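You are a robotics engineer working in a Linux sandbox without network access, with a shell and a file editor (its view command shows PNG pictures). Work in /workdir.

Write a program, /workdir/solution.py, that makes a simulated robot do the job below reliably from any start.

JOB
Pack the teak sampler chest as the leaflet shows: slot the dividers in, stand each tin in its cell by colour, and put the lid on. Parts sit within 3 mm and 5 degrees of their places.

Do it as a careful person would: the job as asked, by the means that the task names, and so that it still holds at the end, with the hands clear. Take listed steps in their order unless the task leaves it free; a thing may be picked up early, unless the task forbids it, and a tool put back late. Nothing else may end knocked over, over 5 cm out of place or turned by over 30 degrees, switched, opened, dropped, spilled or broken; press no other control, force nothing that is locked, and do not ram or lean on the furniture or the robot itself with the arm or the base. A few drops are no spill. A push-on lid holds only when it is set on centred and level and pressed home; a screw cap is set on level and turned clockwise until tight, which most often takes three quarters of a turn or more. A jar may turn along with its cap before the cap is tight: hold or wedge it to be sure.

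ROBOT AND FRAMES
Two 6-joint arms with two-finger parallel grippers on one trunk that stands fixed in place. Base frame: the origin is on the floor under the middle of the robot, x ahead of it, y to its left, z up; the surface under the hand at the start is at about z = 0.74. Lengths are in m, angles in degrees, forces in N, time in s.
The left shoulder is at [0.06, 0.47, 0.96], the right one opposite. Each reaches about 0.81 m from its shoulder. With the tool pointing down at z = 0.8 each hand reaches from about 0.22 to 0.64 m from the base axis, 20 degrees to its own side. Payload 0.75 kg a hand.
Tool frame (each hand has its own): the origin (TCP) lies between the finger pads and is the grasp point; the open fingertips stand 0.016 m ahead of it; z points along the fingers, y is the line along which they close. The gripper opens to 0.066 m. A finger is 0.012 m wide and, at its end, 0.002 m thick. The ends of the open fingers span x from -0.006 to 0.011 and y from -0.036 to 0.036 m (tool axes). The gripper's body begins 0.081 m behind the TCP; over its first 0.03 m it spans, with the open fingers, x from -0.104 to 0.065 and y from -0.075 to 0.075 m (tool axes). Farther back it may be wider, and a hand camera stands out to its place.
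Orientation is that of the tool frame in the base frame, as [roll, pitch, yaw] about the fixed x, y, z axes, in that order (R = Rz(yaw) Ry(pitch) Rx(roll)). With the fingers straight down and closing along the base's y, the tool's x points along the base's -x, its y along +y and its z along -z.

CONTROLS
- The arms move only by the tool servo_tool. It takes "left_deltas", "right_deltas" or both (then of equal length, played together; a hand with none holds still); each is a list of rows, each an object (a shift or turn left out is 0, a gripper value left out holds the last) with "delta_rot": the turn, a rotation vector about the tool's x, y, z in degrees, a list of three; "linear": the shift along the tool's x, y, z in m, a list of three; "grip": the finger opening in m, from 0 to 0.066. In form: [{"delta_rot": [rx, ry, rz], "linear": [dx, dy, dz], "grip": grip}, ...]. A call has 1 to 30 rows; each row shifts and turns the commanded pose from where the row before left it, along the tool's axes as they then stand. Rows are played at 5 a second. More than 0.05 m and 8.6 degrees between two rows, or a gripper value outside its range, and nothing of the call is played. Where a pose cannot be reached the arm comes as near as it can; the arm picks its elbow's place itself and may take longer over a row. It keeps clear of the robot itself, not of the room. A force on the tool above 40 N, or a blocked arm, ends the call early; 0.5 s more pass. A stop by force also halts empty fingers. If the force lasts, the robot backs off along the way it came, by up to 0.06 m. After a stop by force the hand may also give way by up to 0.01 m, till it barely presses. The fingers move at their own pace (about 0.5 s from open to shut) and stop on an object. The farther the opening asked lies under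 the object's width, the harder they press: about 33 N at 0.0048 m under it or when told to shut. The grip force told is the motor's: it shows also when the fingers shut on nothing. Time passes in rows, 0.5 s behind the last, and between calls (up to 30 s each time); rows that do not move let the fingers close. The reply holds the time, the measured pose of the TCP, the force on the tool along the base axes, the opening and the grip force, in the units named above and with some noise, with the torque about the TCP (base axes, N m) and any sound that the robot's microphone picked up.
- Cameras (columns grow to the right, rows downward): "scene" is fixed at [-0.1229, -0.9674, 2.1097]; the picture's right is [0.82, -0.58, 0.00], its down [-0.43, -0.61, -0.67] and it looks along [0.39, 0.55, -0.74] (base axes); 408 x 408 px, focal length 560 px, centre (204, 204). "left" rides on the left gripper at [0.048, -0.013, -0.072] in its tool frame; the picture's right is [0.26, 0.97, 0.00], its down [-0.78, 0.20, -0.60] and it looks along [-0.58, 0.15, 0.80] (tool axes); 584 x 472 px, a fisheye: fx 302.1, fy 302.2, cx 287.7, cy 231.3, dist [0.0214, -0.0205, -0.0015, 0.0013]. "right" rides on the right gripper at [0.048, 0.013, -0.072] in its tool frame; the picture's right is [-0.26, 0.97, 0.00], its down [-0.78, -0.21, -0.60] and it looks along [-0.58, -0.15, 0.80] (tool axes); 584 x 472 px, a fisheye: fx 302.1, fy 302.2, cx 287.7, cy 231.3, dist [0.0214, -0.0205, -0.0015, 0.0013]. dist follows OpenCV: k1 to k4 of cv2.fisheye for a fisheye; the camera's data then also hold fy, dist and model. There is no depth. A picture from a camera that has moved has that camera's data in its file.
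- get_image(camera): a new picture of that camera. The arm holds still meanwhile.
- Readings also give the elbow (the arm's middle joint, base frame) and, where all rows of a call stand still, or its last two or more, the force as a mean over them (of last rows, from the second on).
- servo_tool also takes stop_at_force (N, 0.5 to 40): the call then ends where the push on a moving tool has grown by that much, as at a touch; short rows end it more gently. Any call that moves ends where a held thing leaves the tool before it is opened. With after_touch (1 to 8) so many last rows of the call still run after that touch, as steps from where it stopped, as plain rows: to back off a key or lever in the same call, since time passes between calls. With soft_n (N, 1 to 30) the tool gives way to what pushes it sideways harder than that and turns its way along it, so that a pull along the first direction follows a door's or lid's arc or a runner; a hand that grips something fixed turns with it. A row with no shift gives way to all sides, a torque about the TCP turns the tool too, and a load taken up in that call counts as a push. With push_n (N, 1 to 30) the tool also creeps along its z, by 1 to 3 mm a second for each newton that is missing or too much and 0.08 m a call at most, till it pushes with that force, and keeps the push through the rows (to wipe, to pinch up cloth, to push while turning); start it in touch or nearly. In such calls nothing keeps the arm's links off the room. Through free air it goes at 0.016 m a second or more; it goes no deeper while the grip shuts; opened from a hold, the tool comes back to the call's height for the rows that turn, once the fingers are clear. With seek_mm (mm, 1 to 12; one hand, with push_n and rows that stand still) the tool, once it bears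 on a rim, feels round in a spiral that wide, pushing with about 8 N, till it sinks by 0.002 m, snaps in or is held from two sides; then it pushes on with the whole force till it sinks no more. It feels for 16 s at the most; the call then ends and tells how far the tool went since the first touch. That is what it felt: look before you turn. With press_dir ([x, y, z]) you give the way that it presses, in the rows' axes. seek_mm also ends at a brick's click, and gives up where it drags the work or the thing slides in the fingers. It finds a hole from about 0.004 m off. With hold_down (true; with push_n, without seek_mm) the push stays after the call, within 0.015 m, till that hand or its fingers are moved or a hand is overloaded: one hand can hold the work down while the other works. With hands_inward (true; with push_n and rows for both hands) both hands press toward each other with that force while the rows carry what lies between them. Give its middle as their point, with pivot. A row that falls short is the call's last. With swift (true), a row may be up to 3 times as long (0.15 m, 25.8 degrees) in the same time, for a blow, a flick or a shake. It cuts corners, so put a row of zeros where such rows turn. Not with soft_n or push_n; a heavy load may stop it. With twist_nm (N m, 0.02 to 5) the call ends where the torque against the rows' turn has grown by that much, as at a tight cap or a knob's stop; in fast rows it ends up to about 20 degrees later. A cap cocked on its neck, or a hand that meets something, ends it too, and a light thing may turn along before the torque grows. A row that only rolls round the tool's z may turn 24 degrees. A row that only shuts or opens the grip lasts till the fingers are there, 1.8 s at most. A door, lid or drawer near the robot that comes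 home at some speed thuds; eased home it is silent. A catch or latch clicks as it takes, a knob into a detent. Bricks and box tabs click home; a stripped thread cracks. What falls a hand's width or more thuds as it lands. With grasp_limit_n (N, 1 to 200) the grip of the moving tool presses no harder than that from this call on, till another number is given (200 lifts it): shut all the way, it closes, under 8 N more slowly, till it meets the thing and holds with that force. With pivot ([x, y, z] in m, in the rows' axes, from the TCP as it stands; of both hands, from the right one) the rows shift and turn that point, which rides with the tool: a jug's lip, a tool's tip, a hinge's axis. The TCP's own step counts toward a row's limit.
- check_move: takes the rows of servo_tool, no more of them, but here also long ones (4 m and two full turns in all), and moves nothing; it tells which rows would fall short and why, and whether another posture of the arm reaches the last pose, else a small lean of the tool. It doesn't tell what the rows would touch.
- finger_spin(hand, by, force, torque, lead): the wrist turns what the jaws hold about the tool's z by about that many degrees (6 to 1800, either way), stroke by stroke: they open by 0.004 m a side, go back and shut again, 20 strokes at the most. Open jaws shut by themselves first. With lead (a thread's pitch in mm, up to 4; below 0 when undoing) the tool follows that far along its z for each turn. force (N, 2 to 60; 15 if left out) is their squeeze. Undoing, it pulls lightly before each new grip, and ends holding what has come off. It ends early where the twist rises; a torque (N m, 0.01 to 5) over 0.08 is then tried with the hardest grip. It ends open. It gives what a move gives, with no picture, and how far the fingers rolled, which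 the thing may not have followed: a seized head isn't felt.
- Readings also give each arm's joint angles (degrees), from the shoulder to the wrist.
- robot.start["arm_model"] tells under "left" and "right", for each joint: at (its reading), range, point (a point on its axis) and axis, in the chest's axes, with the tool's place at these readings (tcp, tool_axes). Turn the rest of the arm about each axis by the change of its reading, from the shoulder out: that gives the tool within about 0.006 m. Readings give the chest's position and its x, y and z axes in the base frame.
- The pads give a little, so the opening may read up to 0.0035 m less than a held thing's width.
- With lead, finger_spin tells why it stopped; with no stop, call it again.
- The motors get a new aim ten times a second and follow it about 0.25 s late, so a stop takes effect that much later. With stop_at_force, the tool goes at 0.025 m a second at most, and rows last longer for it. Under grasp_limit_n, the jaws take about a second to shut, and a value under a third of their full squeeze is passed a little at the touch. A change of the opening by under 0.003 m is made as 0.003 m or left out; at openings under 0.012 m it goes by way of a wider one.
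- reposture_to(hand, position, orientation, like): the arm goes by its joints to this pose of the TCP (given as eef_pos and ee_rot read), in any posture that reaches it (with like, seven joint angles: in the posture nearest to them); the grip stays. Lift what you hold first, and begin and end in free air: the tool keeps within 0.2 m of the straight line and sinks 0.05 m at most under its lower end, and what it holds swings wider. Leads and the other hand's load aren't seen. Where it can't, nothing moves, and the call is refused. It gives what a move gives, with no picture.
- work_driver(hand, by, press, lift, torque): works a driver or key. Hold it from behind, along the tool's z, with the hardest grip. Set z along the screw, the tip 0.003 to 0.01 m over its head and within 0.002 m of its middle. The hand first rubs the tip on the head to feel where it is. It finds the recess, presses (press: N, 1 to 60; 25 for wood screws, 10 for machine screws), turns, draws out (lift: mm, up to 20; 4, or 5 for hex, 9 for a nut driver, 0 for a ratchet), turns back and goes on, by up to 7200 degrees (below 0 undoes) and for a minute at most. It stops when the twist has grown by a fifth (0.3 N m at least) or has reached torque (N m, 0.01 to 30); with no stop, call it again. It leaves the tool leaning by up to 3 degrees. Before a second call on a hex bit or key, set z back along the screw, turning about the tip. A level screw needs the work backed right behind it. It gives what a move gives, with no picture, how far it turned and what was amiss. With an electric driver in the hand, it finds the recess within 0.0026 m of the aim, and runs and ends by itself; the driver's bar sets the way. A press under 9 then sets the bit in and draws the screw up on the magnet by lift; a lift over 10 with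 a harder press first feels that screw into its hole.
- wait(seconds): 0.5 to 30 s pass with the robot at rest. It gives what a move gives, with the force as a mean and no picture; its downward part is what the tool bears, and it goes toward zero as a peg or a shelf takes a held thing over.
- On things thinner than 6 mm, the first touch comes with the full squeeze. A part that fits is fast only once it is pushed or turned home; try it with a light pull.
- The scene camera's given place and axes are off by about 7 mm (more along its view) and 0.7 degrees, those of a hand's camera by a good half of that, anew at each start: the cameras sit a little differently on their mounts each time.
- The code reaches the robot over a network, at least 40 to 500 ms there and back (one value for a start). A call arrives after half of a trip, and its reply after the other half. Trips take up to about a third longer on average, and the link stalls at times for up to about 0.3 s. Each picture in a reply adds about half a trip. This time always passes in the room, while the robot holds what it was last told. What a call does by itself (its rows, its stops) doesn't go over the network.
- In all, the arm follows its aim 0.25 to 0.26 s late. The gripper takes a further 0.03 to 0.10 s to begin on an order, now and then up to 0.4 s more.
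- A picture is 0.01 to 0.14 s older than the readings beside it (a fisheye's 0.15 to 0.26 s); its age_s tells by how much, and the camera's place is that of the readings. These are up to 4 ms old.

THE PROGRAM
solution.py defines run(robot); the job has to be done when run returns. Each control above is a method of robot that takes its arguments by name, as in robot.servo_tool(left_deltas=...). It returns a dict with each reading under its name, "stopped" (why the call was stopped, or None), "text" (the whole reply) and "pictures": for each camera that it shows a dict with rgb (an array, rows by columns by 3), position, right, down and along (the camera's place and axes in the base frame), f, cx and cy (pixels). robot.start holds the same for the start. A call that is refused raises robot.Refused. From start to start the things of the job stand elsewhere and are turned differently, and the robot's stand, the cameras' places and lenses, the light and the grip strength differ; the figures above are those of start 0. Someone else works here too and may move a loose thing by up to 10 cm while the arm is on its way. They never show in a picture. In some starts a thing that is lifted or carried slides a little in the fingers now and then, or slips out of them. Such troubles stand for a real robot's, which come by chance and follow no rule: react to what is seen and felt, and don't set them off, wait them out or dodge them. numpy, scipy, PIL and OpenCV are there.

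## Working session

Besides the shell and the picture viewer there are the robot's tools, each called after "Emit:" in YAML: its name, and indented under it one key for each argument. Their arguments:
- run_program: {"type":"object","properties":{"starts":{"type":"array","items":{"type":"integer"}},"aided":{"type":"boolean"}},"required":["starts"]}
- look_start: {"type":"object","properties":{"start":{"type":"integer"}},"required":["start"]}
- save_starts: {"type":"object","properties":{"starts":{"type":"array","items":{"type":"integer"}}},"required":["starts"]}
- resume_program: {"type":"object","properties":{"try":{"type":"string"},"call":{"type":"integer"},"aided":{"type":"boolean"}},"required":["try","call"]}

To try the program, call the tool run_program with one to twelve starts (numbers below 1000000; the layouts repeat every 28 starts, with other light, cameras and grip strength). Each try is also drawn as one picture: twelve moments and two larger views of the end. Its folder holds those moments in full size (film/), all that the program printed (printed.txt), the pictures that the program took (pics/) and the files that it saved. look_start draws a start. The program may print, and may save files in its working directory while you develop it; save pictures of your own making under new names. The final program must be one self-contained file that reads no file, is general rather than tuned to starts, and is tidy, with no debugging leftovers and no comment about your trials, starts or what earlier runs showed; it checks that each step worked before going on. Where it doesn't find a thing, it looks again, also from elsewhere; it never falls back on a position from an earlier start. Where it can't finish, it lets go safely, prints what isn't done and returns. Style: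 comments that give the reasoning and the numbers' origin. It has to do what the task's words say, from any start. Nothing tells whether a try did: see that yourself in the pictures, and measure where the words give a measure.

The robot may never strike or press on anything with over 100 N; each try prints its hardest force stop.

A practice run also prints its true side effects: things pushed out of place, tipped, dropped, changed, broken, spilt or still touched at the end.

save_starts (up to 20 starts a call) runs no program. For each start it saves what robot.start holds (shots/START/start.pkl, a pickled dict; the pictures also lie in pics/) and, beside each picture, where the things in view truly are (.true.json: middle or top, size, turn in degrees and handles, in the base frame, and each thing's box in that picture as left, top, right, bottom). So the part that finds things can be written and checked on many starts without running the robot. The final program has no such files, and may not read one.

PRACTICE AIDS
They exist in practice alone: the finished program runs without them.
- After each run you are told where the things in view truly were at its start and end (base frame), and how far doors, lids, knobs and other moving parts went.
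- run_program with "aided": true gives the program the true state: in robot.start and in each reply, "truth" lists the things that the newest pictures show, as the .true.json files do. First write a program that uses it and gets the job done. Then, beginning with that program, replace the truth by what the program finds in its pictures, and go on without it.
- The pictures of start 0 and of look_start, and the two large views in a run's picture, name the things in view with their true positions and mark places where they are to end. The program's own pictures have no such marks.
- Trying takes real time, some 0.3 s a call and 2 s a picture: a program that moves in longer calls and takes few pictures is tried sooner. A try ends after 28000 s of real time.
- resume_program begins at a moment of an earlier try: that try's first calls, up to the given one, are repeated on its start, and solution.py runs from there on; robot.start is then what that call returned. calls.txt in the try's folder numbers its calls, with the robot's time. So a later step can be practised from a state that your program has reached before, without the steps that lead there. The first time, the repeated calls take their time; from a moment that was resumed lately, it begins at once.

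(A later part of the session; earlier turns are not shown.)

```bash
cd /workdir && cat src/30_vision* src/40_world*
```

```text
# ---------------------------------------------------------------------------
# Pictures
# ---------------------------------------------------------------------------

def colour_of(rgb):
    """Red over green and green over blue, as logarithms, and the brightness."""
    r, g, b = np.moveaxis(rgb + 3, -1, 0)
    return np.log(r / g), np.log(g / b), (r + g + b) / 3


def likeness(stuff, rgb):
    """How much (0 to 1) colours look like a stuff, once the table is balanced to grey.

    Shade and sheen move a colour along a = 0.55 b; across that line teak lies
    0.14 from the table, the birch dividers, the trays and all greys.
    """
    a, b, light = colour_of(rgb)
    red = a - 0.55 * b
    if stuff in (TEAK, GROOVE):
        return ramp(red, 0.02, 0.12) * ramp(red, 0.45, 0.3)
    if stuff == BIRCH:
        return ramp(b, -0.15, 0.15) * ramp(red, 0.12, 0.04) * ramp(red, -0.15, -0.07)
    if stuff in (BRASS, YELLOW):
        return ramp(b, 0.2, 0.6) * ramp(red, 0.02, -0.12) * ramp(a, -0.15, -0.02)
    if stuff == RED:
        return ramp(red, 0.2, 0.55)
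    if stuff == GREEN:
        return ramp(red, -0.1, -0.5) * ramp(a, -0.1, -0.3)
    if stuff == BLUE:
        return ramp(b, -0.25, -0.6) * ramp(a, -0.1, -0.3)
    grey = ramp(abs(red), 0.13, 0.06) * ramp(b, -0.48, -0.33)
    if stuff == WHITE:
        return grey * ramp(b, 0.0, -0.16) * ramp(light, 70, 150)
    return grey * ramp(b, 0.12, -0.02) * ramp(light, 120, 55)


def table_colour(rgb):
    """The commonest bright, warm colour of a picture that is mostly table."""
    a, b, light = colour_of(cv2.GaussianBlur(rgb.astype("f4"), (0, 0), 1.0))
    warm = (light > 80) & (a + b > 0.15)
    counts, a_bins, b_bins = np.histogram2d(a[warm], b[warm], 40, [[-0.1, 0.3], [0.05, 0.45]])
    i, j = np.unravel_index(ndimage.gaussian_filter(counts, 1.5).argmax(), counts.shape)
    return a_bins[i] + 0.005, b_bins[j] + 0.005


def camera_pose(picture):
    u, _, v = np.linalg.svd(np.stack([picture[axis] for axis in ("right", "down", "along")], 1))
    return pose(picture["position"], u @ v)


class View:
    """A picture with its lens. Points are given in the camera's axes."""

    def __init__(self, camera, picture, balance):
        self.camera, self.up = camera, camera_pose(picture)[2, :3]
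        self.focal = np.array([picture["f"], picture.get("fy", picture["f"])])
        self.centre = np.array([picture["cx"], picture["cy"]])
        self.dist = picture.get("dist")
        a, b = balance
        gains = np.exp([-a, 0, b]).astype("f4")
        self.rgb = (picture["rgb"].astype("f4") + 3) * gains - 3
        # The exposure changes from picture to picture; the table is brought to 140.
        a, b, light = colour_of(cv2.blur(self.rgb, (3, 3))[::4, ::4])
        table = (abs(a) < 0.05) & (abs(b) < 0.07) & (light > 50)
        if table.mean() > 0.05:
            self.rgb *= 140 / np.median(light[table])
        self.size = np.array(self.rgb.shape[1::-1])
        self.clear = np.ones(self.rgb.shape[:2], bool)

    def mask(self, scene):
        """The pixels that these shapes cover, with some 3 px to spare."""
        grid = np.stack(np.meshgrid(*[np.arange(1.5, n, 4) for n in self.size]), -1)
        met = np.isfinite(cast(scene, self.rays(grid.reshape(-1, 2)))[0]).reshape(grid.shape[:2])
        return cv2.resize(met.astype("f4"), tuple(self.size)) > 0.02

    def project(self, points):
        xy, z = points[..., :2], points[..., 2:]
        if self.dist is None:
            return self.centre + self.focal * xy / z
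        r = np.linalg.norm(xy, axis=-1, keepdims=True) + 1e-12
        angle = np.arctan2(r, z)
        return self.centre + self.focal * xy / r * angle * self.bulge(np.minimum(angle, 1.4))

    def bulge(self, angle):
        return np.polyval([*self.dist[::-1], 1], angle ** 2)

    def rays(self, pixels):
        xy = (pixels - self.centre) / self.focal
        r = np.linalg.norm(xy, axis=-1, keepdims=True) + 1e-12
        angle = np.arctan(r) if self.dist is None else r
        for _ in range(0 if self.dist is None else 5):
            angle = r / self.bulge(angle)
        return np.concatenate([xy / r * np.sin(angle), np.cos(angle)], -1)

    def shows(self, pixels, margin=4):
        """Within the picture and the fisheye's bright circle (318 px), and not behind fingers."""
        inside = ((pixels > margin) & (pixels < self.size - 1 - margin)).all(-1)
        column, row = np.moveaxis(np.where(inside[..., None], pixels + 0.5, 0).astype(int), -1, 0)
        return inside & self.clear[row, column] & (np.linalg.norm(pixels - self.centre, axis=-1) < 318 - margin)

    def sample(self, pixels):
        pixels = pixels.astype("f4")
        return cv2.remap(self.rgb, pixels[..., 0], pixels[..., 1], cv2.INTER_CUBIC,
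                         borderMode=cv2.BORDER_REPLICATE).clip(0)


def cast(scene, rays):
    """Depth, thing, solid, stuff and normal of what rays meet in [(shape, pose), ...]."""
    depth = np.full(len(rays), np.inf)
    thing, solid, stuff = np.full((3, len(rays)), [[-1], [-1], [NOTHING]])
    normal = np.zeros_like(rays)
    for number, (shape, T) in enumerate(scene):
        middle = apply(T, shape.middle)
        near = np.flatnonzero(middle @ middle - np.maximum(rays @ middle, 0) ** 2 < shape.radius ** 2)
        if len(near):
            t, which, face = shape.cast(inv(T)[:3, 3], rays[near] @ T[:3, :3])
            won = t < depth[near]
            at = near[won]
            depth[at], thing[at], solid[at], normal[at] = t[won], number, which[won], face[won] @ T[:3, :3].T
            stuff[at] = shape.stuff[which[won]]
    return depth, thing, solid, stuff, normal


class Outline:
    """The edges of a thing that a view should show, as points some pixels apart.

    Rays cast on both sides of each point tell whether it is hidden and which
    stuffs meet there; each normal points from the edge's own stuff outward.
    """

    def __init__(self, view, shape, T, others, spacing=4.0):
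        self.view = view
        facing = np.einsum("nkj,nj->nk", shape.faces, inv(T)[:3, 3] - shape.points) > 0
        index = np.flatnonzero((facing[:, 0] != facing[:, 1]) | (facing.all(1) & shape.sharp))
        points = apply(T, shape.points[index])
        pixels = view.project(points)
        along = view.project(points + shape.along[index] @ T[:3, :3].T * 0.1) - pixels
        length = 10 * np.linalg.norm(along, axis=1) + 1e-9
        keep = view.shows(pixels) & (np.diff(np.cumsum(length) // spacing, prepend=0) > 0)
        index, points, pixels = index[keep], points[keep], pixels[keep]
        normals = along[keep, ::-1] * (10, -10) / length[keep, None]

        sides = pixels + np.multiply.outer([-2, -0.05, 0.05, 2], normals)
        *met, faces = cast([(shape, T), *others], view.rays(sides.reshape(-1, 2)))
        met = [m.reshape(4, -1) for m in (*met, faces @ view.up, faces @ T[:3, 2])]
        depth, thing, solid = met[:3]
        own = (thing == 0) & (solid == shape.owner[index])
        turn = (own[2] & ~own[1]) | (own[2] & own[1] & (met[4][2] > met[4][1]))
        depth, thing, solid, stuff, upward, axial, own = [np.where(turn, m[::-1], m) for m in (*met, own)]
        normals[turn] *= -1

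        distance = np.linalg.norm(points, axis=1)
        open_to_view = own[1] & (depth[1:3].min(0) > distance - 1.5 * MM)
        meets_other = stuff[1] != stuff[2]
        overhangs = depth[2] > distance + 4 * MM
        crease = own[2] & (upward[1] - upward[2] > 0.5)
        clean = (stuff[0] == stuff[1]) & (stuff[3] == stuff[2])
        if shape.stuff[0] == ROBOT:
            keep = open_to_view & clean & meets_other
        else:
            clean |= (stuff[1] == GROOVE) & (stuff[2] == TEAK)
            keep = open_to_view & clean & (stuff[2] != ROBOT) & (meets_other | overhangs | crease)
        # Seen from within 26 degrees of its axis, a tin's side is a mirror.
        self.glossy = shape.stuff[0] >= YELLOW
        if self.glossy:
            keep &= (abs(axial[1]) > 0.5) | (abs(points @ T[:3, 2]) < 0.9 * distance)
        self.index = index[keep]
        self.points, self.pixels, self.normals = shape.points[self.index], pixels[keep], normals[keep]
        self.inner, self.outer = stuff[1, keep], stuff[2, keep]
        # Tops are lighter than sides, grooves and fingers darker than all around them.
        self.lighter = np.select([np.isin(self.inner, (GROOVE, ROBOT)), crease[keep]], [-1, not self.glossy], 0)
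        nudged = [view.project(apply(T @ exp6(1e-5 * e), self.points)) for e in np.eye(6)]
        self.jacobian = np.einsum("knj,nj->nk", nudged - self.pixels, self.normals) / 1e-5

    def candidates(self, reach, most=4):
        """Offsets along the normals (px) where the picture has such an edge, and their merit."""
        offsets = np.arange(-np.ceil(reach) - 2.5, np.ceil(reach) + 2.6, 0.5)
        line = self.pixels[:, None] + offsets[:, None] * self.normals[:, None]
        tangent = (self.normals[:, ::-1] * (1, -1))[:, None]
        colours = sum(self.view.sample(line + k * tangent) for k in (-1.3, 0, 1.3)) / 3
        slope = ndimage.gaussian_filter1d(colours, 1.2, axis=1, order=1)
        colours = ndimage.uniform_filter1d(colours, 3, axis=1)
        inner, outer, light = colours[:, 1:-9], colours[:, 9:-1], colours[:, 5:-5].mean(2)
        steep = np.linalg.norm(slope, axis=2)
        before, here, after = steep[:, 4:-6], steep[:, 5:-5], steep[:, 6:-4]
        merit = ramp(here / (light + 20), 0.015, 0.06) * (here > before) * (here >= after)
        merit *= slope[:, 5:-5].sum(2) * self.lighter[:, None] <= 0
        merit *= self.view.shows(line[:, 5:-5])
        for own, other in set(zip(self.inner, self.outer)):
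            rows = (self.inner == own) & (self.outer == other)
            inside, outside = likeness(own, inner[rows]), likeness(own, outer[rows])
            if own == GROOVE:
                merit[rows] *= outside
            elif own == other:
                merit[rows] *= 0.6 * (inside if self.glossy else np.minimum(inside, outside))
            else:
                merit[rows] *= ramp(inside, 0.1, 0.6) * (0.1 + 0.9 * ramp(inside - outside, 0, 0.3))
        best = np.argsort(-merit, axis=1)[:, :most]
        before, here, after, merit = [np.take_along_axis(m, best, 1) for m in (before, here, after, merit)]
        fine = 0.25 * (after - before) / np.maximum(2 * here - before - after, 1e-6)
        return offsets[5:-5][best] + fine.clip(-0.5, 0.5), merit


def settle(jacobian, offsets, merit, changes, widths):
    """Draws each of many guesses onto the edges near it, ever more narrowly.

    Changes are in units of the prior's spread. Neighbouring points err alike,
    so each counts as if it were good to 1 px, not to the 0.3 px it scatters by.
    """
    pairs = (jacobian[:, :, None] * jacobian[:, None, :]).reshape(-1, 36)
    for width in widths:
        miss = offsets - (changes @ jacobian.T)[..., None]
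        pull = merit * np.exp(-0.5 * np.minimum((miss / width) ** 2, 60))
        total = pull.sum(2)
        aim = (pull * offsets).sum(2) / (total + 1e-12)
        weight = total / (total + 0.15) / max(1.0, width) ** 2
        stiffness = (weight @ pairs).reshape(-1, 6, 6)
        changes = np.linalg.solve(stiffness + np.eye(6), ((weight * aim) @ jacobian)[..., None])[..., 0]
    miss = offsets - (changes @ jacobian.T)[..., None]
    support = (merit * np.exp(-0.5 * np.minimum((miss / max(widths[-1], 0.8)) ** 2, 60))).max(2)
    return changes, stiffness, support


Sighting = namedtuple("Sighting", "pose information pull share least points")


def fit(view, shape, T, spread, others):
    """Fits a thing's pose in the camera's axes to the picture.

    spread is the covariance of T. Gives the pose, the picture's information
    about it with the pull that the prior still balances, and the share of the
    border points that were found, of all and of its least found stuff; None if
    too little of the thing is in view.
    """
    root = np.linalg.cholesky(spread + 1e-12 * np.eye(6))
    change, chance = np.zeros(6), np.random.default_rng(0)
    for stage in range(3):
        moved = T @ exp6(root @ change)
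        outline = Outline(view, shape, moved, others, spacing=(5, 4, 3)[stage])
        if len(outline.points) < 12:
            return None
        jacobian = outline.jacobian @ root
        wide = np.percentile(np.linalg.norm(jacobian, axis=1), 80)
        reach = np.clip(3 * wide, 4, 60) if stage == 0 else np.clip(wide, 3, 6) if stage == 1 else 2.5
        offsets, merit = outline.candidates(reach, 6 if reach > 10 else 3)
        offsets = offsets + (jacobian @ change)[:, None]
        if stage == 0:
            guesses = chance.normal(size=(int(np.clip(8 * wide ** 1.5, 12, 400)), 6)) * 1.2
            guesses[0] = 0
            widths = [w for w in (8, 5, 3.5, 2.5) if w < wide] + [2, 1.5]
            guesses, _, support = settle(jacobian, offsets, merit, guesses, widths)
            guesses = guesses[np.argsort((guesses ** 2).sum(1) - 2 * support.sum(1))[:30]]
            widths = [1.5, 1.2, 1, 1, 0.8]
        else:
            guesses, widths = change[None], [1.2, 1, 0.8, 0.7, 0.6, 0.6]
        guesses, stiffness, support = settle(jacobian, offsets, merit, guesses, widths)
        best = np.argmax(2 * support.sum(1) - (guesses ** 2).sum(1))
        change = guesses[best]
    unroot = np.linalg.inv(root)
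    fit.last = outline, offsets - (jacobian @ change)[:, None], merit, support[best]
    border = outline.inner != outline.outer
    groups = [border & (outline.inner == stuff) for stuff in set(shape.stuff)]
    shares = [support[best, group].mean() for group in groups if group.sum() >= 12]
    if not shares:
        return None
    return Sighting(T @ exp6(root @ change), unroot.T @ stiffness[best] @ unroot, unroot.T @ change,
                    support[best, border].mean(), min(shares), border.sum())


CELL = 2.5 * MM
GRID = np.stack(np.meshgrid(np.arange(0.16, 0.76, CELL), np.arange(-0.62, 0.62, CELL), indexing="ij"), -1)


def likely_places(view, camera, stuffs, floor, sizes, most=6):
    """Where on a floor a thing may be: [(score, x, y, yaw), ...].

    sizes holds heights and half sizes in mm. The footprint is where the picture
    shows the thing's stuff at all these heights; that map is matched with a
    rectangle (or, for one half size, a disc) and a clear margin round it.
    """
    heights, half = floor + np.array(sizes[0]) * MM, np.array(sizes[1]) * MM
    like = np.max([likeness(stuff, cv2.GaussianBlur(view.rgb, (0, 0), 0.7)) for stuff in stuffs], 0) - 0.5
    footprint = np.inf
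    for z in heights:
        pixels = view.project(apply(inv(camera), np.dstack([GRID, np.full(GRID.shape[:2], z)]))).astype("f4")
        seen = cv2.remap(like, pixels[..., 0], pixels[..., 1], cv2.INTER_LINEAR) * view.shows(pixels)
        # Closing fills in the leaf on a tin, the knob on the lid and the dividers in the chest.
        footprint = np.minimum(footprint, cv2.morphologyEx(seen, cv2.MORPH_CLOSE, np.ones((5, 5))))
    steps = np.arange(-np.ceil(np.linalg.norm(half) / CELL) - 7, np.ceil(np.linalg.norm(half) / CELL) + 8) * CELL
    x, y = np.meshgrid(steps, steps, indexing="ij")
    thin = min(half) < 15 * MM
    yaws = [0.0] if len(half) == 1 else np.arange(0, 180, 4 if thin else 9) * DEG
    scores = []
    for yaw in yaws:
        along, across = x * np.cos(yaw) + y * np.sin(yaw), y * np.cos(yaw) - x * np.sin(yaw)
        beyond = (np.hypot(x, y) - half[0] if len(half) == 1
                  else np.maximum(abs(along) - half[0], abs(across) - half[1]))
        inside, margin = beyond < 0, (beyond > 5 * MM) & (beyond < 15 * MM)
        if len(half) == 2:
            margin = margin + 3.0 * (margin & (abs(across) < half[1]) & thin)
        scores.append(cv2.filter2D(footprint, -1, (inside / inside.sum() - margin / margin.sum()).astype("f4"),
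                                   borderType=cv2.BORDER_CONSTANT))
    score, which = np.max(scores, 0), np.argmax(scores, 0)
    peaks = np.argwhere((score == ndimage.maximum_filter(score, 13)) & (score > 0.3))
    return sorted(((score[i, j], *GRID[i, j], yaws[which[i, j]]) for i, j in peaks), reverse=True)[:most]


# ---------------------------------------------------------------------------
# What is known of the world: one Kalman filter over the arms' errors, the
# cameras' mounts and the things' poses. Seeing a thing that stands level on
# the table thus also calibrates the arm that looks.
# ---------------------------------------------------------------------------

SIDES = ("left", "right")
# Each joint reads off by a constant, and by some play that changes as it moves.
JOINT_OFFSET = np.array([1.6, 0.8, 0.8, 3.2, 2.2, 2.2]) * DEG
JOINT_PLAY = np.array([0.1, 0.1, 0.1, 0.3, 0.25, 0.2]) * DEG


def spread(shift, turn):
    """A covariance from deviations in mm and degrees (one each, or one an axis)."""
    return np.diag(np.r_[np.ones(3) * shift * MM, np.ones(3) * turn * DEG] ** 2)


class World:
    def __init__(self):
        self.value, self.slot, self.parent, self.shape = {}, {}, {}, {}
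        self.covariance = np.zeros((0, 0))
        self.joints, self.opening = {}, {}
        for side in SIDES:
            self.put((side, "offset"), np.zeros(6), np.diag(JOINT_OFFSET ** 2))
            self.put((side, "play"), np.zeros(6), np.diag(JOINT_PLAY ** 2))

    def put(self, name, value, covariance, parent=None):
        """Forgets what was known of name and starts it afresh."""
        if name not in self.slot:
            self.slot[name] = slice(len(self.covariance), len(self.covariance) + 6)
            self.covariance = np.pad(self.covariance, (0, 6))
        at = self.slot[name]
        self.covariance[at] = self.covariance[:, at] = 0
        self.covariance[at, at] = covariance
        self.value[name], self.parent[name] = value, parent

    def lose(self, name):
        """Keeps of a thing only where it last was, as a place to begin the search."""
        self.put(name, self.where(name), spread(1, 1))
        self.shape.pop(name, None)

    def loosen(self, name, covariance):
        self.covariance[self.slot[name], self.slot[name]] += covariance

    def sliding(self, name, shift, turn):
        """The spread, in a thing's own axes, of its sliding on the table however it lies."""
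        return carried(spread((shift, shift, 0), (0, 0, turn)), pose(axes=self.where(name)[:3, :3]))

    def nudge(self, name, shift, turn):
        self.loosen(name, self.sliding(name, shift, turn))

    def turn_about(self, name, half_turn):
        """Gives a thing the other axes in which its outline is the same."""
        at = self.slot[name]
        self.value[name] = self.value[name] @ half_turn
        self.covariance[at] = carry(half_turn) @ self.covariance[at]
        self.covariance[:, at] = self.covariance[:, at] @ carry(half_turn).T

    def arm_read(self, side, joints, opening):
        moved = abs(joints - self.joints.get(side, joints))
        kept = np.exp(-(moved + 0.2 * moved.max()) / (5 * DEG))
        at = self.slot[side, "play"]
        self.covariance[at] *= kept[:, None]
        self.covariance[:, at] *= kept
        self.covariance[at, at] += np.diag((1 - kept ** 2) * JOINT_PLAY ** 2)
        self.value[side, "play"] = self.value[side, "play"] * kept
        self.joints[side], self.opening[side] = joints, opening

    def joint_error(self, side):
        return self.value[side, "offset"] + self.value[side, "play"]

    def frame(self, name):
        """A tool's, camera's or thing's pose in the base frame, and its Jacobian."""
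        J = np.zeros((6, len(self.covariance)))
        if name is None:
            return np.eye(4), J
        if name in SIDES:
            q = self.joints[name] + self.joint_error(name)
            J[:, self.slot[name, "offset"]] = J[:, self.slot[name, "play"]] = joint_jacobian(name, q)
            return tool_pose(name, q), J
        above, J = self.frame(self.parent[name])
        J = carry(self.value[name]) @ J
        J[:, self.slot[name]] += np.eye(6)
        return above @ self.value[name], J

    def where(self, name):
        return self.frame(name)[0]

    def between(self, base, name):
        (A, JA), (B, JB) = self.frame(base), self.frame(name)
        T = inv(A) @ B
        return T, JB - carry(T) @ JA

    def doubt(self, base, name):
        J = self.between(base, name)[1]
        return J @ self.covariance @ J.T

    def absorb(self, base, name, seen, information, pull=np.zeros(6)):
        """Takes in that name was seen at a pose in base's axes (iterated Kalman update)."""
        before, step = dict(self.value), np.zeros(len(self.covariance))
        for _ in range(3):
            T, J = self.between(base, name)
            shared = self.covariance @ J.T
            gain = shared @ np.linalg.inv(np.eye(6) + information @ (J @ shared + spread(0.1, 0.04)))
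            step = gain @ (information @ (log6(inv(T) @ seen) + J @ step) + pull)
            for key, value in before.items():
                part = step[self.slot[key]]
                self.value[key] = value + part if value.ndim == 1 else value @ exp6(part)
        self.covariance -= gain @ information @ shared.T
        self.covariance = (self.covariance + self.covariance.T) / 2

    def shape_of(self, name):
        return gripper_shape(round(self.opening[name], 4)) if name in SIDES else self.shape[name]

    def scene(self, camera, without=()):
        """The grippers and things as [(shape, pose in the camera's axes), ...]."""
        to_camera = inv(self.where(camera))
        return [(self.shape_of(name), to_camera @ self.where(name))
                for name in (*SIDES, *self.shape) if name not in without]

    def gap(self, points, names):
        """The least distance from these points to the named things or grippers."""
        return min([self.shape_of(name).gap(apply(inv(self.where(name)), points)) for name in names], default=1.0)

    def sight(self, view, name, slack=spread(0.6, 0.3)):
        return fit(view, self.shape_of(name), self.between(view.camera, name)[0],
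                   self.doubt(view.camera, name) + slack, self.scene(view.camera, [name]))
```

```bash
cd /workdir && cat src/50_arm* src/60_parts*
```

```text
# ---------------------------------------------------------------------------
# Moving an arm. A joint stays where it is until its command is a band's width
# away, so the command is laid at the band's edge on the side it is to go to.
# ---------------------------------------------------------------------------

# Command less reading for a joint going down and going up, from slow sweeps.
BAND = np.array([[-0.12, -2.7, -0.9, -0.08, -0.25, -0.15],
                 [0.18, -0.35, 0.0, 0.12, 0.25, 0.18]]) * DEG
# The joints' ranges, less room for the band and short of a straight elbow or wrist.
RANGE = np.array([[-170, -25, 24, -125, 15, -165], [170, 67, 140, 125, 118, 165]]) * DEG
WIDE = 0.066
STILL = {"linear": [0, 0, 0]}


class Setback(Exception):
    """A step did not work; it may be tried again from a fresh look."""


class Defeat(Exception):
    """The job cannot be finished."""


def pose_read(reply, side):
    turn = Rotation.from_euler("xyz", reply[side + "_ee_rot"], degrees=True)
    return pose(reply[side + "_eef_pos"], turn.as_matrix())


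class Arm:
    def __init__(self, robot, world, side, hear):
        self.robot, self.world, self.side, self.hear = robot, world, side, hear
        self.camera, self.outward = (side, "camera"), np.sign(SHOULDER[side][1])
        self.band = BAND.copy()
        self.command = self.held = self.width = self.plan = None

    @property
    def joints(self):
        return self.world.joints[self.side]

    @property
    def tool(self):
        return self.world.where(self.side)

    @property
    def opening(self):
        return self.world.opening[self.side]

    def joints_to(self, T):
        """What the joints will read when the tool truly is at T."""
        return joints_for(self.side, T) - self.world.joint_error(self.side)

    def strain(self, T):
        """0 with all joints in the middle of their ranges, 1 with one at an end."""
        return (abs(2 * self.joints_to(T) - RANGE.sum(0)) / (RANGE[1] - RANGE[0])).max()

    def reaches(self, T):
        """Nearer than 0.255 m to the base's axis the hand would meet the trunk."""
        return np.hypot(*T[:2, 3]) > 0.255 and self.strain(T) < 1

    def resync(self, T=None):
        """Rows only add to the command; a move to a stated pose, by default the present one, makes it known."""
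        for _ in range(3):
            self.command = tool_pose(self.side, self.joints + self.band.mean(0)) if T is None else T
            turn = Rotation.from_matrix(self.command[:3, :3]).as_euler("xyz", degrees=True)
            try:
                return self.hear(self.robot.reposture_to(hand=self.side, position=self.command[:3, 3].tolist(),
                                                         orientation=turn.tolist()))
            except self.robot.Refused:
                NOTE("phase", text="REFUSED resync")
                self.hear(self.robot.servo_tool(**{self.side + "_deltas": [{"linear": [0, 0, -0.03]}, STILL, STILL]}))
        raise Defeat(f"the {self.side} arm is stuck")

    def serve(self, rows, **options):
        """One call; after a stop, or a push of the robot's own, the command is made known again."""
        reply = self.robot.servo_tool(**{self.side + "_deltas": rows}, **options)
        self.hear(reply)
        stopped = reply["stopped"] or any(key.startswith(self.side + " hand") for key in reply)
        if stopped or "push_n" in options:
            NOTE("stopped" if stopped else "pushed", text=reply["text"])
            self.resync()
        if self.held and self.opening < self.width / 2:
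            name, self.held = self.held, None
            self.world.lose(name)
            raise Setback(f"the {name} slipped out of the fingers")
        if stopped:
            raise Setback(f"the {self.side} arm was stopped")

    def play(self, commands, grip=None, rest=0):
        """Plays commanded joint angles as rows."""
        rows = []
        for q in commands:
            whole = log6(inv(self.command) @ tool_pose(self.side, q))
            parts = int(max(np.linalg.norm(whole[:3]) / 0.049, np.linalg.norm(whole[3:]) / (8.4 * DEG))) + 1
            start = self.command
            for part in range(1, parts + 1):
                T = start @ exp6(whole * part / parts)
                row, self.command = log6(inv(self.command) @ T), T
                rows.append({"linear": row[:3].tolist(), "delta_rot": (row[3:] / DEG).tolist()})
        rows += [dict(STILL) for _ in range(rest)]
        if grip is not None:
            rows[0]["grip"] = grip
        for first in range(0, len(rows), 30):
            self.serve(rows[first:first + 30])

    def lag(self):
        return joints_for(self.side, self.command) - self.joints

    def follow(self, path, grip=None, free=True, rest=2):
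        """Goes through joint readings; a joint with next to no way to go is left stuck.

        The shoulder then stays at its band's edge, ready to go on; the others would creep there.
        """
        way = np.diff([self.joints, *path], axis=0)
        lag, going, commands = self.band.mean(0), np.zeros(6, int), []
        lag[1] = self.lag()[1]
        moves = abs(way).sum(0) > 0.04 * DEG
        for q, step in zip(path, way):
            going = np.where(moves & (abs(step) > 0.04 * DEG / len(path)), np.sign(step), going).astype(int)
            lag = np.where(going != 0, self.band[(going > 0) * 1, range(6)], lag)
            commands.append(np.where(moves, q, self.joints) + lag)
        self.play(commands, grip, rest)
        if free:
            miss = ((self.lag() - lag) * abs(going)).clip(-0.5 * DEG, 0.5 * DEG)
            self.band[(going > 0) * 1, range(6)] += 0.3 * miss
            self.band[(going < 0) * 1, range(6)] += 0.1 * miss
        NOTE("move", side=self.side, miss=self.joints - path[-1], way=way.sum(0), rows=len(path))

    def go(self, T, pace=0.035, **how):
        """Takes the TCP straight to T; the tool turns as the joints' own blend would."""
        first, last = self.joints, self.joints_to(T)
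        a, b = tool_pose(self.side, first), tool_pose(self.side, last)
        turn = abs((last - first) @ [-1, 0, 0, 0, 0, 1]) + abs(last - first)[3:5].max() / 2
        count = int(max(np.linalg.norm(b[:3, 3] - a[:3, 3]) / pace, turn / (7 * DEG))) + 1
        path = [joints_for(self.side, pose(a[:3, 3] + (b[:3, 3] - a[:3, 3]) * t,
                                           tool_pose(self.side, first + (last - first) * t)[:3, :3]))
                for t in np.arange(1, count) / count]
        self.follow([*path, last], **how)

    def miss(self, T):
        """How far (m) and by what angle the tool is from T."""
        off = log6(inv(self.tool) @ T)
        return np.linalg.norm(off[:3]), np.linalg.norm(off[3:])

    def grip(self, opening, **options):
        self.serve([{"grip": opening}, *[STILL] * 2], **options)

    def relax(self):
        """A joint creeps while its command lies at the band's edge, and stays put in the middle."""
        self.play([self.joints + self.band.mean(0)], rest=1)

    def press(self, force):
        """Pushes straight down for 2 s."""
        self.serve([STILL] * 10, push_n=force, press_dir=(-self.tool[2, :3]).tolist())


# ---------------------------------------------------------------------------
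# The parts, in the leaflet's order. The chest's x runs along it and its brass
# plate, the front, is on its -y side; cells are 54 mm apart, the floor at 13.
# ---------------------------------------------------------------------------

@dataclass
class Part:
    """Lengths in mm and angles in degrees, in the part's own axes."""
    shape: Shape
    footprint: tuple        # heights and half sizes of the patch that is searched for
    holds: list             # x, y, z of the fingertips and the way the hand faces
    opening: float          # of the fingers on the way down
    leeway: float           # by how much they may miss the hold
    squeeze: float          # N
    play: tuple             # by how much it may shift and turn between the pads at a touch
    seat: tuple = None      # in the chest's axes
    facings: tuple = ()     # the ways the hand may face there
    tight: tuple = None     # by how much it may be off along and across as it enters
    watched: bool = False   # whether the other hand's camera is needed to put it in
    fallen: tuple = ()      # footprints after a fall, each with its stances: (roll about x, give or take, lift)
    along: tuple = ()       # where along its length a fallen one can be taken
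    mark: tuple = ()        # flat patches (normal, points) with something that shows which end is up


def divider(shape, length, notches, notch_heights, holds, along, **more):
    """It stands between blocks 10 mm high, and may come down on them or lean on them."""
    strip = [(notch + x, z) for notch in notches for x in range(-9, 10) for z in notch_heights]
    return Part(shape, ((8, 28), (length / 2, 3)), holds, opening=30, leeway=1.5, squeeze=15, play=(0.5, 1),
                watched=True, along=along, mark=[((0, s, 0), [(x, 2 * s, z) for x, z in strip]) for s in (-1, 1)],
                fallen=[(((18, 34), (length / 2, 3)), [(0, 2, 10), (0, 10, 6), (-30, 10, 0), (30, 10, 0)]),
                        (((9,), (length / 2, 13)), [(65, 10, 0), (90, 10, 1), (90, 10, 9), (115, 10, 0)])], **more)


def short_divider(x):
    """Held 18 mm off its middle, so that the fingers come down beside the long one."""
    return divider(SHORT, 110, [0], range(3, 14, 2), [(-18, 0, 19, 0), (18, 0, 19, 180)], (-48, -20, 20, 48),
                   seat=(x, 0, 13), facings=(90, -90), tight=(0.6, 0.35))


def tin(colour, column, row):
    """The fingers stand on the cell's diagonal, where the neighbours leave room."""
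    leaf = [(x, y, 58) for x in range(-14, 15, 2) for y in range(-14, 15, 2) if np.hypot(x, y) < 15]
    return Part(tin_shape(colour), ((12, 57), (21,)), [(0, 0, 43, yaw) for yaw in range(0, 360, 15)],
                opening=66, leeway=2.5, squeeze=10, play=(0.4, 0.2), seat=(54 * column, 27 * row, 12.4),
                facings=(45, 135, -45, -135), tight=(1.8, 1.8), along=(-11, 0), mark=[((0, 0, 1), leaf)],
                fallen=[(((20, 60), (20,)), [(0, 1, 3)]), (((13, 31), (19, 29)), [(90, 4, 0)])])


PARTS = {
    "chest": Part(CHEST, ((5, 44), (88, 61)), [(0, y, 25, yaw) for y in both(58) for yaw in (0, 180)]
                  + [(x, 0, 25, yaw) for x in both(85) for yaw in (90, -90)],
                  opening=46, leeway=4, squeeze=40, play=(1, 1)),
    "long divider": divider(LONG, 164, both(27), range(19, 30, 2), [(0, 0, 19, 0), (0, 0, 19, 180)],
                            (-72, -55, 55, 72), seat=(0, 0, 13), facings=(0, 180), tight=(0.7, 0.35)),
    "first short divider": short_divider(-27),
    "second short divider": short_divider(27),
    "yellow tin": tin(YELLOW, -1, 1), "black tin": tin(BLACK, 0, 1), "red tin": tin(RED, 1, 1),
    "blue tin": tin(BLUE, -1, -1), "white tin": tin(WHITE, 0, -1), "green tin": tin(GREEN, 1, -1),
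    "lid": Part(LID, ((3, 39), (90, 63)), [(0, 0, 45, 0), (0, 0, 45, 180)], opening=50, leeway=1.5,
                squeeze=20, play=(0.5, 1), seat=(0, 0, 40), facings=(0, 180), watched=True,
                fallen=[(((8, 44), (90, 63)), [(0, 4, 3)])]),
}
TINS = [name for name in PARTS if name.endswith("tin")]
FINGERTIPS = np.array([3.7, 0, 16]) * MM
TRAY_FLOOR = TABLE + 4 * MM
RIM = 48 * MM               # of the chest, over the table


def hold_pose(hold, lean):
    """The tool's pose in the thing's axes; it leans about the line along which it closes."""
    return pose(np.array(hold[:3]) * MM, pointing(hold[3] * DEG, lean * DEG)) @ pose(-FINGERTIPS)


def raised(T, by):
    return pose((0, 0, by)) @ T


def rolled(shape, angle):
    """A turn about the x axis through a shape's middle."""
    return pose(shape.middle) @ exp6([0, 0, 0, angle, 0, 0]) @ pose(-shape.middle)


def lowest(shape, T):
    return apply(T, shape.corners)[:, 2].min()


def width_between(shape, held):
    """How wide a shape, at this pose in the tool's axes, is between the pads."""
    x, y, z = (apply(held, shape.points) - FINGERTIPS).T
    return np.ptp(y[(abs(x) < 6 * MM) & (abs(y) < WIDE / 2) & (z < 0)])


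def lying(T):
    return abs(T[2, 2]) < np.cos(50 * DEG)
```

```bash
cd /workdir && cat src/70_eyes*
```

```text
# ---------------------------------------------------------------------------
# Looking for things and at them
# ---------------------------------------------------------------------------

OVER_ALL = 0.828    # clears the tallest things: the lid's knob (0.806) and a tin in its cell (0.811)
CLEAR = 0.86        # so does an empty hand with its TCP at this height, uncalibrated as it may be
FOUND = 0.36        # share of its outline that a thing shows at least where it really is
SURE = 0.55         # and more than this if it also lies as it is thought to
MARKED = 0.25       # a leaf or a notch gives its patch more contrast than this, grain and sheen less
# Spots to look at; between them they cover the table in reach.
SPOTS = [(0.55, 0.02), (0.55, -0.27), (0.55, 0.3), (0.35, -0.02), (0.36, -0.25), (0.36, 0.25),
         (0.5, -0.47), (0.5, 0.47), (0.55, -0.12), (0.55, 0.14)]


class Eyes:
    def __init__(self, robot):
        self.robot, self.world = robot, World()
        self.arms = {side: Arm(robot, self.world, side, self.hear) for side in SIDES}
        self.hear(robot.start)
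        self.mount, self.balance = {}, {}
        self.unsure = {"chest"}     # things that may be the other way round
        for side, arm in self.arms.items():
            self.mount[side] = inv(pose_read(robot.start, side)) @ camera_pose(robot.start["pictures"][side])
            self.world.put(arm.camera, self.mount[side], spread((3, 3, 6), 0.25), side)

    def hear(self, reply):
        for side in SIDES:
            self.world.arm_read(side, joints_for(side, pose_read(reply, side)), reply[side + "_grip_width"])

    def other(self, arm):
        return self.arms["left" if arm.side == "right" else "right"]

    def on(self, parent):
        """The known things that lie in the chest or, for None, about the table."""
        return [name for name in self.world.shape if self.world.parent[name] == parent]

    def picture(self, arm, masked=True):
        picture = self.robot.get_image(camera=arm.side)["pictures"][arm.side]
        if arm.side not in self.balance:
            self.balance[arm.side] = table_colour(picture["rgb"])
        view = View(arm.camera, picture, self.balance[arm.side])
        if masked:
            view.clear = ~view.mask(self.world.scene(arm.camera, without=PARTS))
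        return view

    def home(self, arm):
        return pose((0.27, arm.outward * 0.33, 0.94), pointing(0))

    def begin(self):
        """Brings both arms to a known command, and measures the cameras' mounts on the fingers."""
        for arm in self.arms.values():
            arm.resync(self.home(arm))
            arm.grip(WIDE)
            view = self.picture(arm, masked=False)
            self.world.absorb(arm.camera, arm.side, *self.world.sight(view, arm.side, 0)[:3])

    def rise(self, arm):
        """Goes straight up till the hand, and what it holds, can pass over everything."""
        lack = CLEAR - arm.tool[2, 3]
        if arm.held:
            lack = OVER_ALL - lowest(PARTS[arm.held].shape, self.world.where(arm.held))
        if lack > 0.006:
            arm.go(raised(arm.tool, lack), pace=0.015, free=False)
        return arm.tool[2, 3] + min(lack, 0)

    def travel(self, arm, T):
        """Up, across and down; an empty hand opens on the way."""
        how = {"pace": 0.025} if arm.held else {"grip": WIDE}
        if np.linalg.norm(T[:2, 3] - arm.tool[:2, 3]) > 0.02 or arm.miss(T)[1] > 15 * DEG:
            height = self.rise(arm)
            if T[2, 3] < height - 0.006:
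                arm.go(raised(T, height - T[2, 3]), **how)
        arm.go(T, **how)

    def park(self, arm):
        if arm.miss(self.home(arm))[0] > 0.03:
            self.travel(arm, self.home(arm))

    def vantage(self, arm, spot, distance):
        """A pose from which the spot shows just under the gap between the open fingers."""
        target = np.array([*spot, TABLE + 0.03])
        toward = target - SHOULDER[arm.side]
        ray = np.array([-0.36, 0.13 * arm.outward, 0.92])
        for lean in (0, 8, 16, 24, 32):
            axes = pointing(np.arctan2(toward[1], toward[0]), lean * DEG)
            T = pose(target - axes @ (self.mount[arm.side][:3, 3] + distance * ray), axes)
            if arm.reaches(T):
                return T
        return None

    def look_at(self, spot, distance, arm=None):
        """A view of a spot by this hand, else by the nearest empty one; None if neither gets there."""
        for arm in [arm] if arm else sorted(self.arms.values(), key=lambda a: -spot[1] * a.outward):
            T = self.vantage(arm, spot, distance)
            if T is not None and not arm.held:
                if np.linalg.norm(self.other(arm).tool[:2, 3] - T[:2, 3]) < 0.3:
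                    self.park(self.other(arm))
                self.travel(arm, T)
                return self.picture(arm)
        return None

    def see(self, view, names):
        """Fits the named things where they are thought to be: {name: whether it is there} for those in view."""
        world, there = self.world, {}
        for name in names:
            sighting = world.sight(view, name)
            if sighting and sighting.share < FOUND + 0.14 and (world.parent[name] != "chest" or name in TINS):
                # It may have been nudged, or have slid and swung between the pads.
                slack = world.sliding(name, 3 if world.parent[name] else 8, 5) + spread(1, 0.5)
                if world.parent[name] in SIDES:
                    slack = carried(spread((5, 1, 5), (1, 6, 2)), world.value[name])
                wider = world.sight(view, name, slack)
                if wider and wider.share > max(FOUND, sighting.share) + 0.12:
                    NOTE("phase", text=f"    wider {name} {sighting.share:.2f} {wider.share:.2f} {(log6(inv(world.between(view.camera, name)[0]) @ wider.pose) / np.repeat([MM, DEG], 3)).round(1)}")
                    world.loosen(name, slack)
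                    sighting = wider
            NOTE("see", thing=name, sighting=sighting, before=world.between(view.camera, name)[0])
            if sighting:
                there[name] = sighting.share > FOUND
            if there.get(name):
                world.absorb(view.camera, name, *sighting[:3])
                if name in self.unsure:
                    self.find_front(view) if name == "chest" else self.find_top(view, name)
        NOTE("state", eyes=self, view=view)
        return there

    def patch(self, view, T, normal, points):
        """The colours of a flat patch (mm, in T's axes); None unless it is in plain view at over 20 degrees."""
        points = apply(T, np.array(points) * MM)
        distance, pixels = np.linalg.norm(points, axis=1), view.project(points)
        rays = points / distance[:, None]
        plain = view.shows(pixels) & (cast(self.world.scene(view.camera), rays)[0] > distance - 2 * MM)
        if plain.mean() < 0.7 or (rays @ T[:3, :3] @ normal).mean() > -0.35:
            return None
        return view.sample(pixels[None, plain])[0]

    def find_front(self, view):
        """Turns the chest's axes so that the brass plate is at -y, once a long side is in plain view."""
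        T = self.world.between(view.camera, "chest")[0]
        side = np.sign(inv(T)[1, 3])
        colours = self.patch(view, T, (0, side, 0), [(x, 64 * side, z) for x in range(-20, 21, 2) for z in range(16, 27, 2)])
        if colours is not None:
            a, b, _ = colour_of(colours)
            NOTE("front", red=np.median(a - 0.55 * b), b=np.median(b), side=side)
            self.unsure.remove("chest")
            if (np.median(a - 0.55 * b) < 0.02) == (side > 0):
                self.world.turn_about("chest", flat(0, 0, 0, np.pi))

    def find_top(self, view, name):
        """Tells a fallen part's top from its foot by the leaf or the notches, once either end is in plain view."""
        part, T = PARTS[name], self.world.between(view.camera, name)[0]
        contrasts = np.full(2, np.nan)
        for end, (normal, points) in product((0, 1), part.mark):
            colours = self.patch(view, T @ rolled(part.shape, end * np.pi), normal, points)
            if colours is not None:
                light = np.percentile(colours, (8, 92), axis=0) + 30
                contrasts[end] = np.log(light[1] / light[0]).max()
        NOTE("top", thing=name, contrasts=contrasts)
        marked, plain = np.nan_to_num(contrasts, nan=MARKED)
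        if abs(marked - plain) > 0.08:
            self.unsure.remove(name)
            if plain > marked:
                self.world.turn_about(name, rolled(part.shape, np.pi))
                self.world.loosen(name, spread(2, 0))

    def guesses(self, view, name, fallen):
        """Where a thing may be, going by its colour: (score, pose, its spread, whether it stands level)."""
        part, world, camera = PARTS[name], self.world, self.world.where(view.camera)
        inside = set(self.on("chest")) & set(TINS) if name == "chest" else ()
        stuffs = {PARTS[thing].shape.stuff[0] for thing in (name, *inside)}
        floor = TABLE if name == "chest" else TRAY_FLOOR
        tilt = np.sqrt(np.diag(world.doubt(None, view.camera))[3:].max()) / DEG
        for score, x, y, yaw in likely_places(view, camera, stuffs, floor, part.footprint):
            if score > 0.5:
                yield score + 0.1, flat(x, y, floor, yaw), spread(5 + tilt, (0.5 + tilt, 0.5 + tilt, 5)), True
        # What has fallen may lie on the table or on top of the chest.
        for (footprint, stances), on_chest in product(part.fallen if fallen else (), (False, True)):
            floor = TABLE + 42 * MM if on_chest else TRAY_FLOOR
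            places = likely_places(view, camera, stuffs, floor, footprint)
            for (score, x, y, yaw), (roll, sway, lift) in product(places, stances):
                if score > 0.35 and (not on_chest or np.linalg.norm(world.where("chest")[:2, 3] - (x, y)) < 0.1):
                    T = rolled(part.shape, roll * DEG)
                    T = flat(x, y, floor + lift * MM - lowest(part.shape, T), yaw) @ T
                    T[:2, 3] += (x, y) - apply(T, part.shape.middle)[:2]
                    about_middle = pose(-part.shape.middle, rolled(part.shape, roll * DEG)[:3, :3])
                    yield score, T, carried(spread(5, (sway, min(sway, 4), 5)), about_middle), False

    def spot(self, view, name, within=1.0):
        """Looks all over a picture for a thing that is not where it was, or not yet known."""
        part, world, camera = PARTS[name], self.world, self.world.where(view.camera)
        last = world.where(name) if name in world.value else None
        fallen = last is not None and name not in world.shape
        inside = self.on("chest") if name == "chest" else []
        scene = world.scene(view.camera, [name, *inside])
        twins = [other for other in world.shape if other != name and PARTS[other].shape.stuff[0] == part.shape.stuff[0]]
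        found = []
        for score, T, doubt, level in self.guesses(view, name, fallen):
            if last is not None and np.linalg.norm(last[:2, 3] - T[:2, 3]) > within:
                continue
            if last is not None and level:
                T = T @ flat(0, 0, 0, np.pi * (last[:2, 0] @ T[:2, 0] < 0))
            contents = [(world.shape[other], inv(camera) @ T @ world.value[other]) for other in inside]
            sighting = fit(view, part.shape, inv(camera) @ T, doubt, scene + contents)
            NOTE("spot", thing=name, at=(score, *T[:2, 3], yaw_of(T)), sighting=sighting, askew=not level and (round(np.arccos(T[2, 2]) / DEG), round(lowest(part.shape, T), 3)))
            # Lid and empty chest differ in knob and grooves; and no thing lies within its known twin.
            if sighting and sighting.share > FOUND + 0.1 and sighting.least > 0.25:
                core = apply(camera @ sighting.pose, np.array(list(product(both(12), [0], (4, 29)))) * MM)
                if world.gap(core, twins) > (6 if level else 1) * MM:
                    found.append((sighting.share + score / 2, sighting, T, doubt, level))
        if found:
            _, sighting, T, doubt, level = max(found, key=lambda entry: entry[0])
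            if fallen and name not in (*TINS, "chest"):
                doubt = doubt + spread(0, 3)
            elif level:
                seen = camera @ sighting.pose
                T = flat(*seen[:2, 3], T[2, 3], yaw_of(seen))
                doubt = spread((60, 60, 0.2), (0.1, 0.1, 20)) if name == "chest" else spread((60, 60, 1.5), (0.5, 0.5, 20))
            world.shape[name] = part.shape
            world.put(name, T, doubt)
            world.absorb(view.camera, name, *sighting[:3])
            if fallen and part.mark:
                self.unsure.add(name)
                self.find_top(view, name)
            NOTE("phase", text=f"    spotted {name} {world.where(name)[:3, 3].round(3)} {level} {np.arccos(world.where(name)[2, 2].clip(-1, 1)) / DEG:.0f} {sighting.share:.2f}")
        return bool(found)

    def survey(self, view):
        """Checks all that lies about; gives what was seen, and whether any of it had been moved."""
        for name in self.on(None):
            self.world.nudge(name, 1, 0.5)
        there = self.see(view, self.on(None))
        moved = [name for name in there if not there[name] and self.spot(view, name, within=0.13)]
        NOTE("state", eyes=self, view=view)
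        return there | dict.fromkeys(moved, True), bool(moved)

    def examine(self, name):
        """Looks at a fallen part from other sides, as one picture may mislead about its height, tilt and top."""
        for shift in ((-0.04, 0.11), (-0.04, -0.11), (-0.07, 0), (0, 0)):
            view = self.look_at(self.world.where(name)[:2, 3] + shift, 0.23)
            if view is None:
                continue
            self.see(view, [other for other in self.on(None) if other != name])
            sighting = self.world.sight(view, name) if name in self.world.shape else None
            if sighting and sighting.share > SURE:
                self.see(view, [name])
                if name not in self.unsure:
                    return
            elif sighting or name not in self.world.shape:
                self.world.lose(name)
                self.spot(view, name, within=0.13)
                NOTE("state", eyes=self, view=view)

    def search(self, name):
        """Looks at one spot after another, first where the thing was last seen."""
        world, spots, lost = self.world, SPOTS, name in self.world.value
        NOTE("phase", text=f"search {name}")
        if lost:
            last = world.where(name)[:2, 3]
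            spots = [last, *sorted(SPOTS, key=lambda spot: np.linalg.norm(spot - last))]
        for distance, spot in product((0.32, 0.25), spots):
            view = self.look_at(spot, distance)
            if view is None:
                continue
            self.survey(view)
            for missing in sorted(PARTS, key=lambda n: n != "lid"):
                if missing not in world.shape and (missing == name or missing not in world.value):
                    self.spot(view, missing)
            NOTE("state", eyes=self, view=view)
            if lost and name != "chest" and name in world.shape:
                self.examine(name)
            if name in world.shape:
                return
        raise Defeat(f"the {name} is nowhere to be seen")
```

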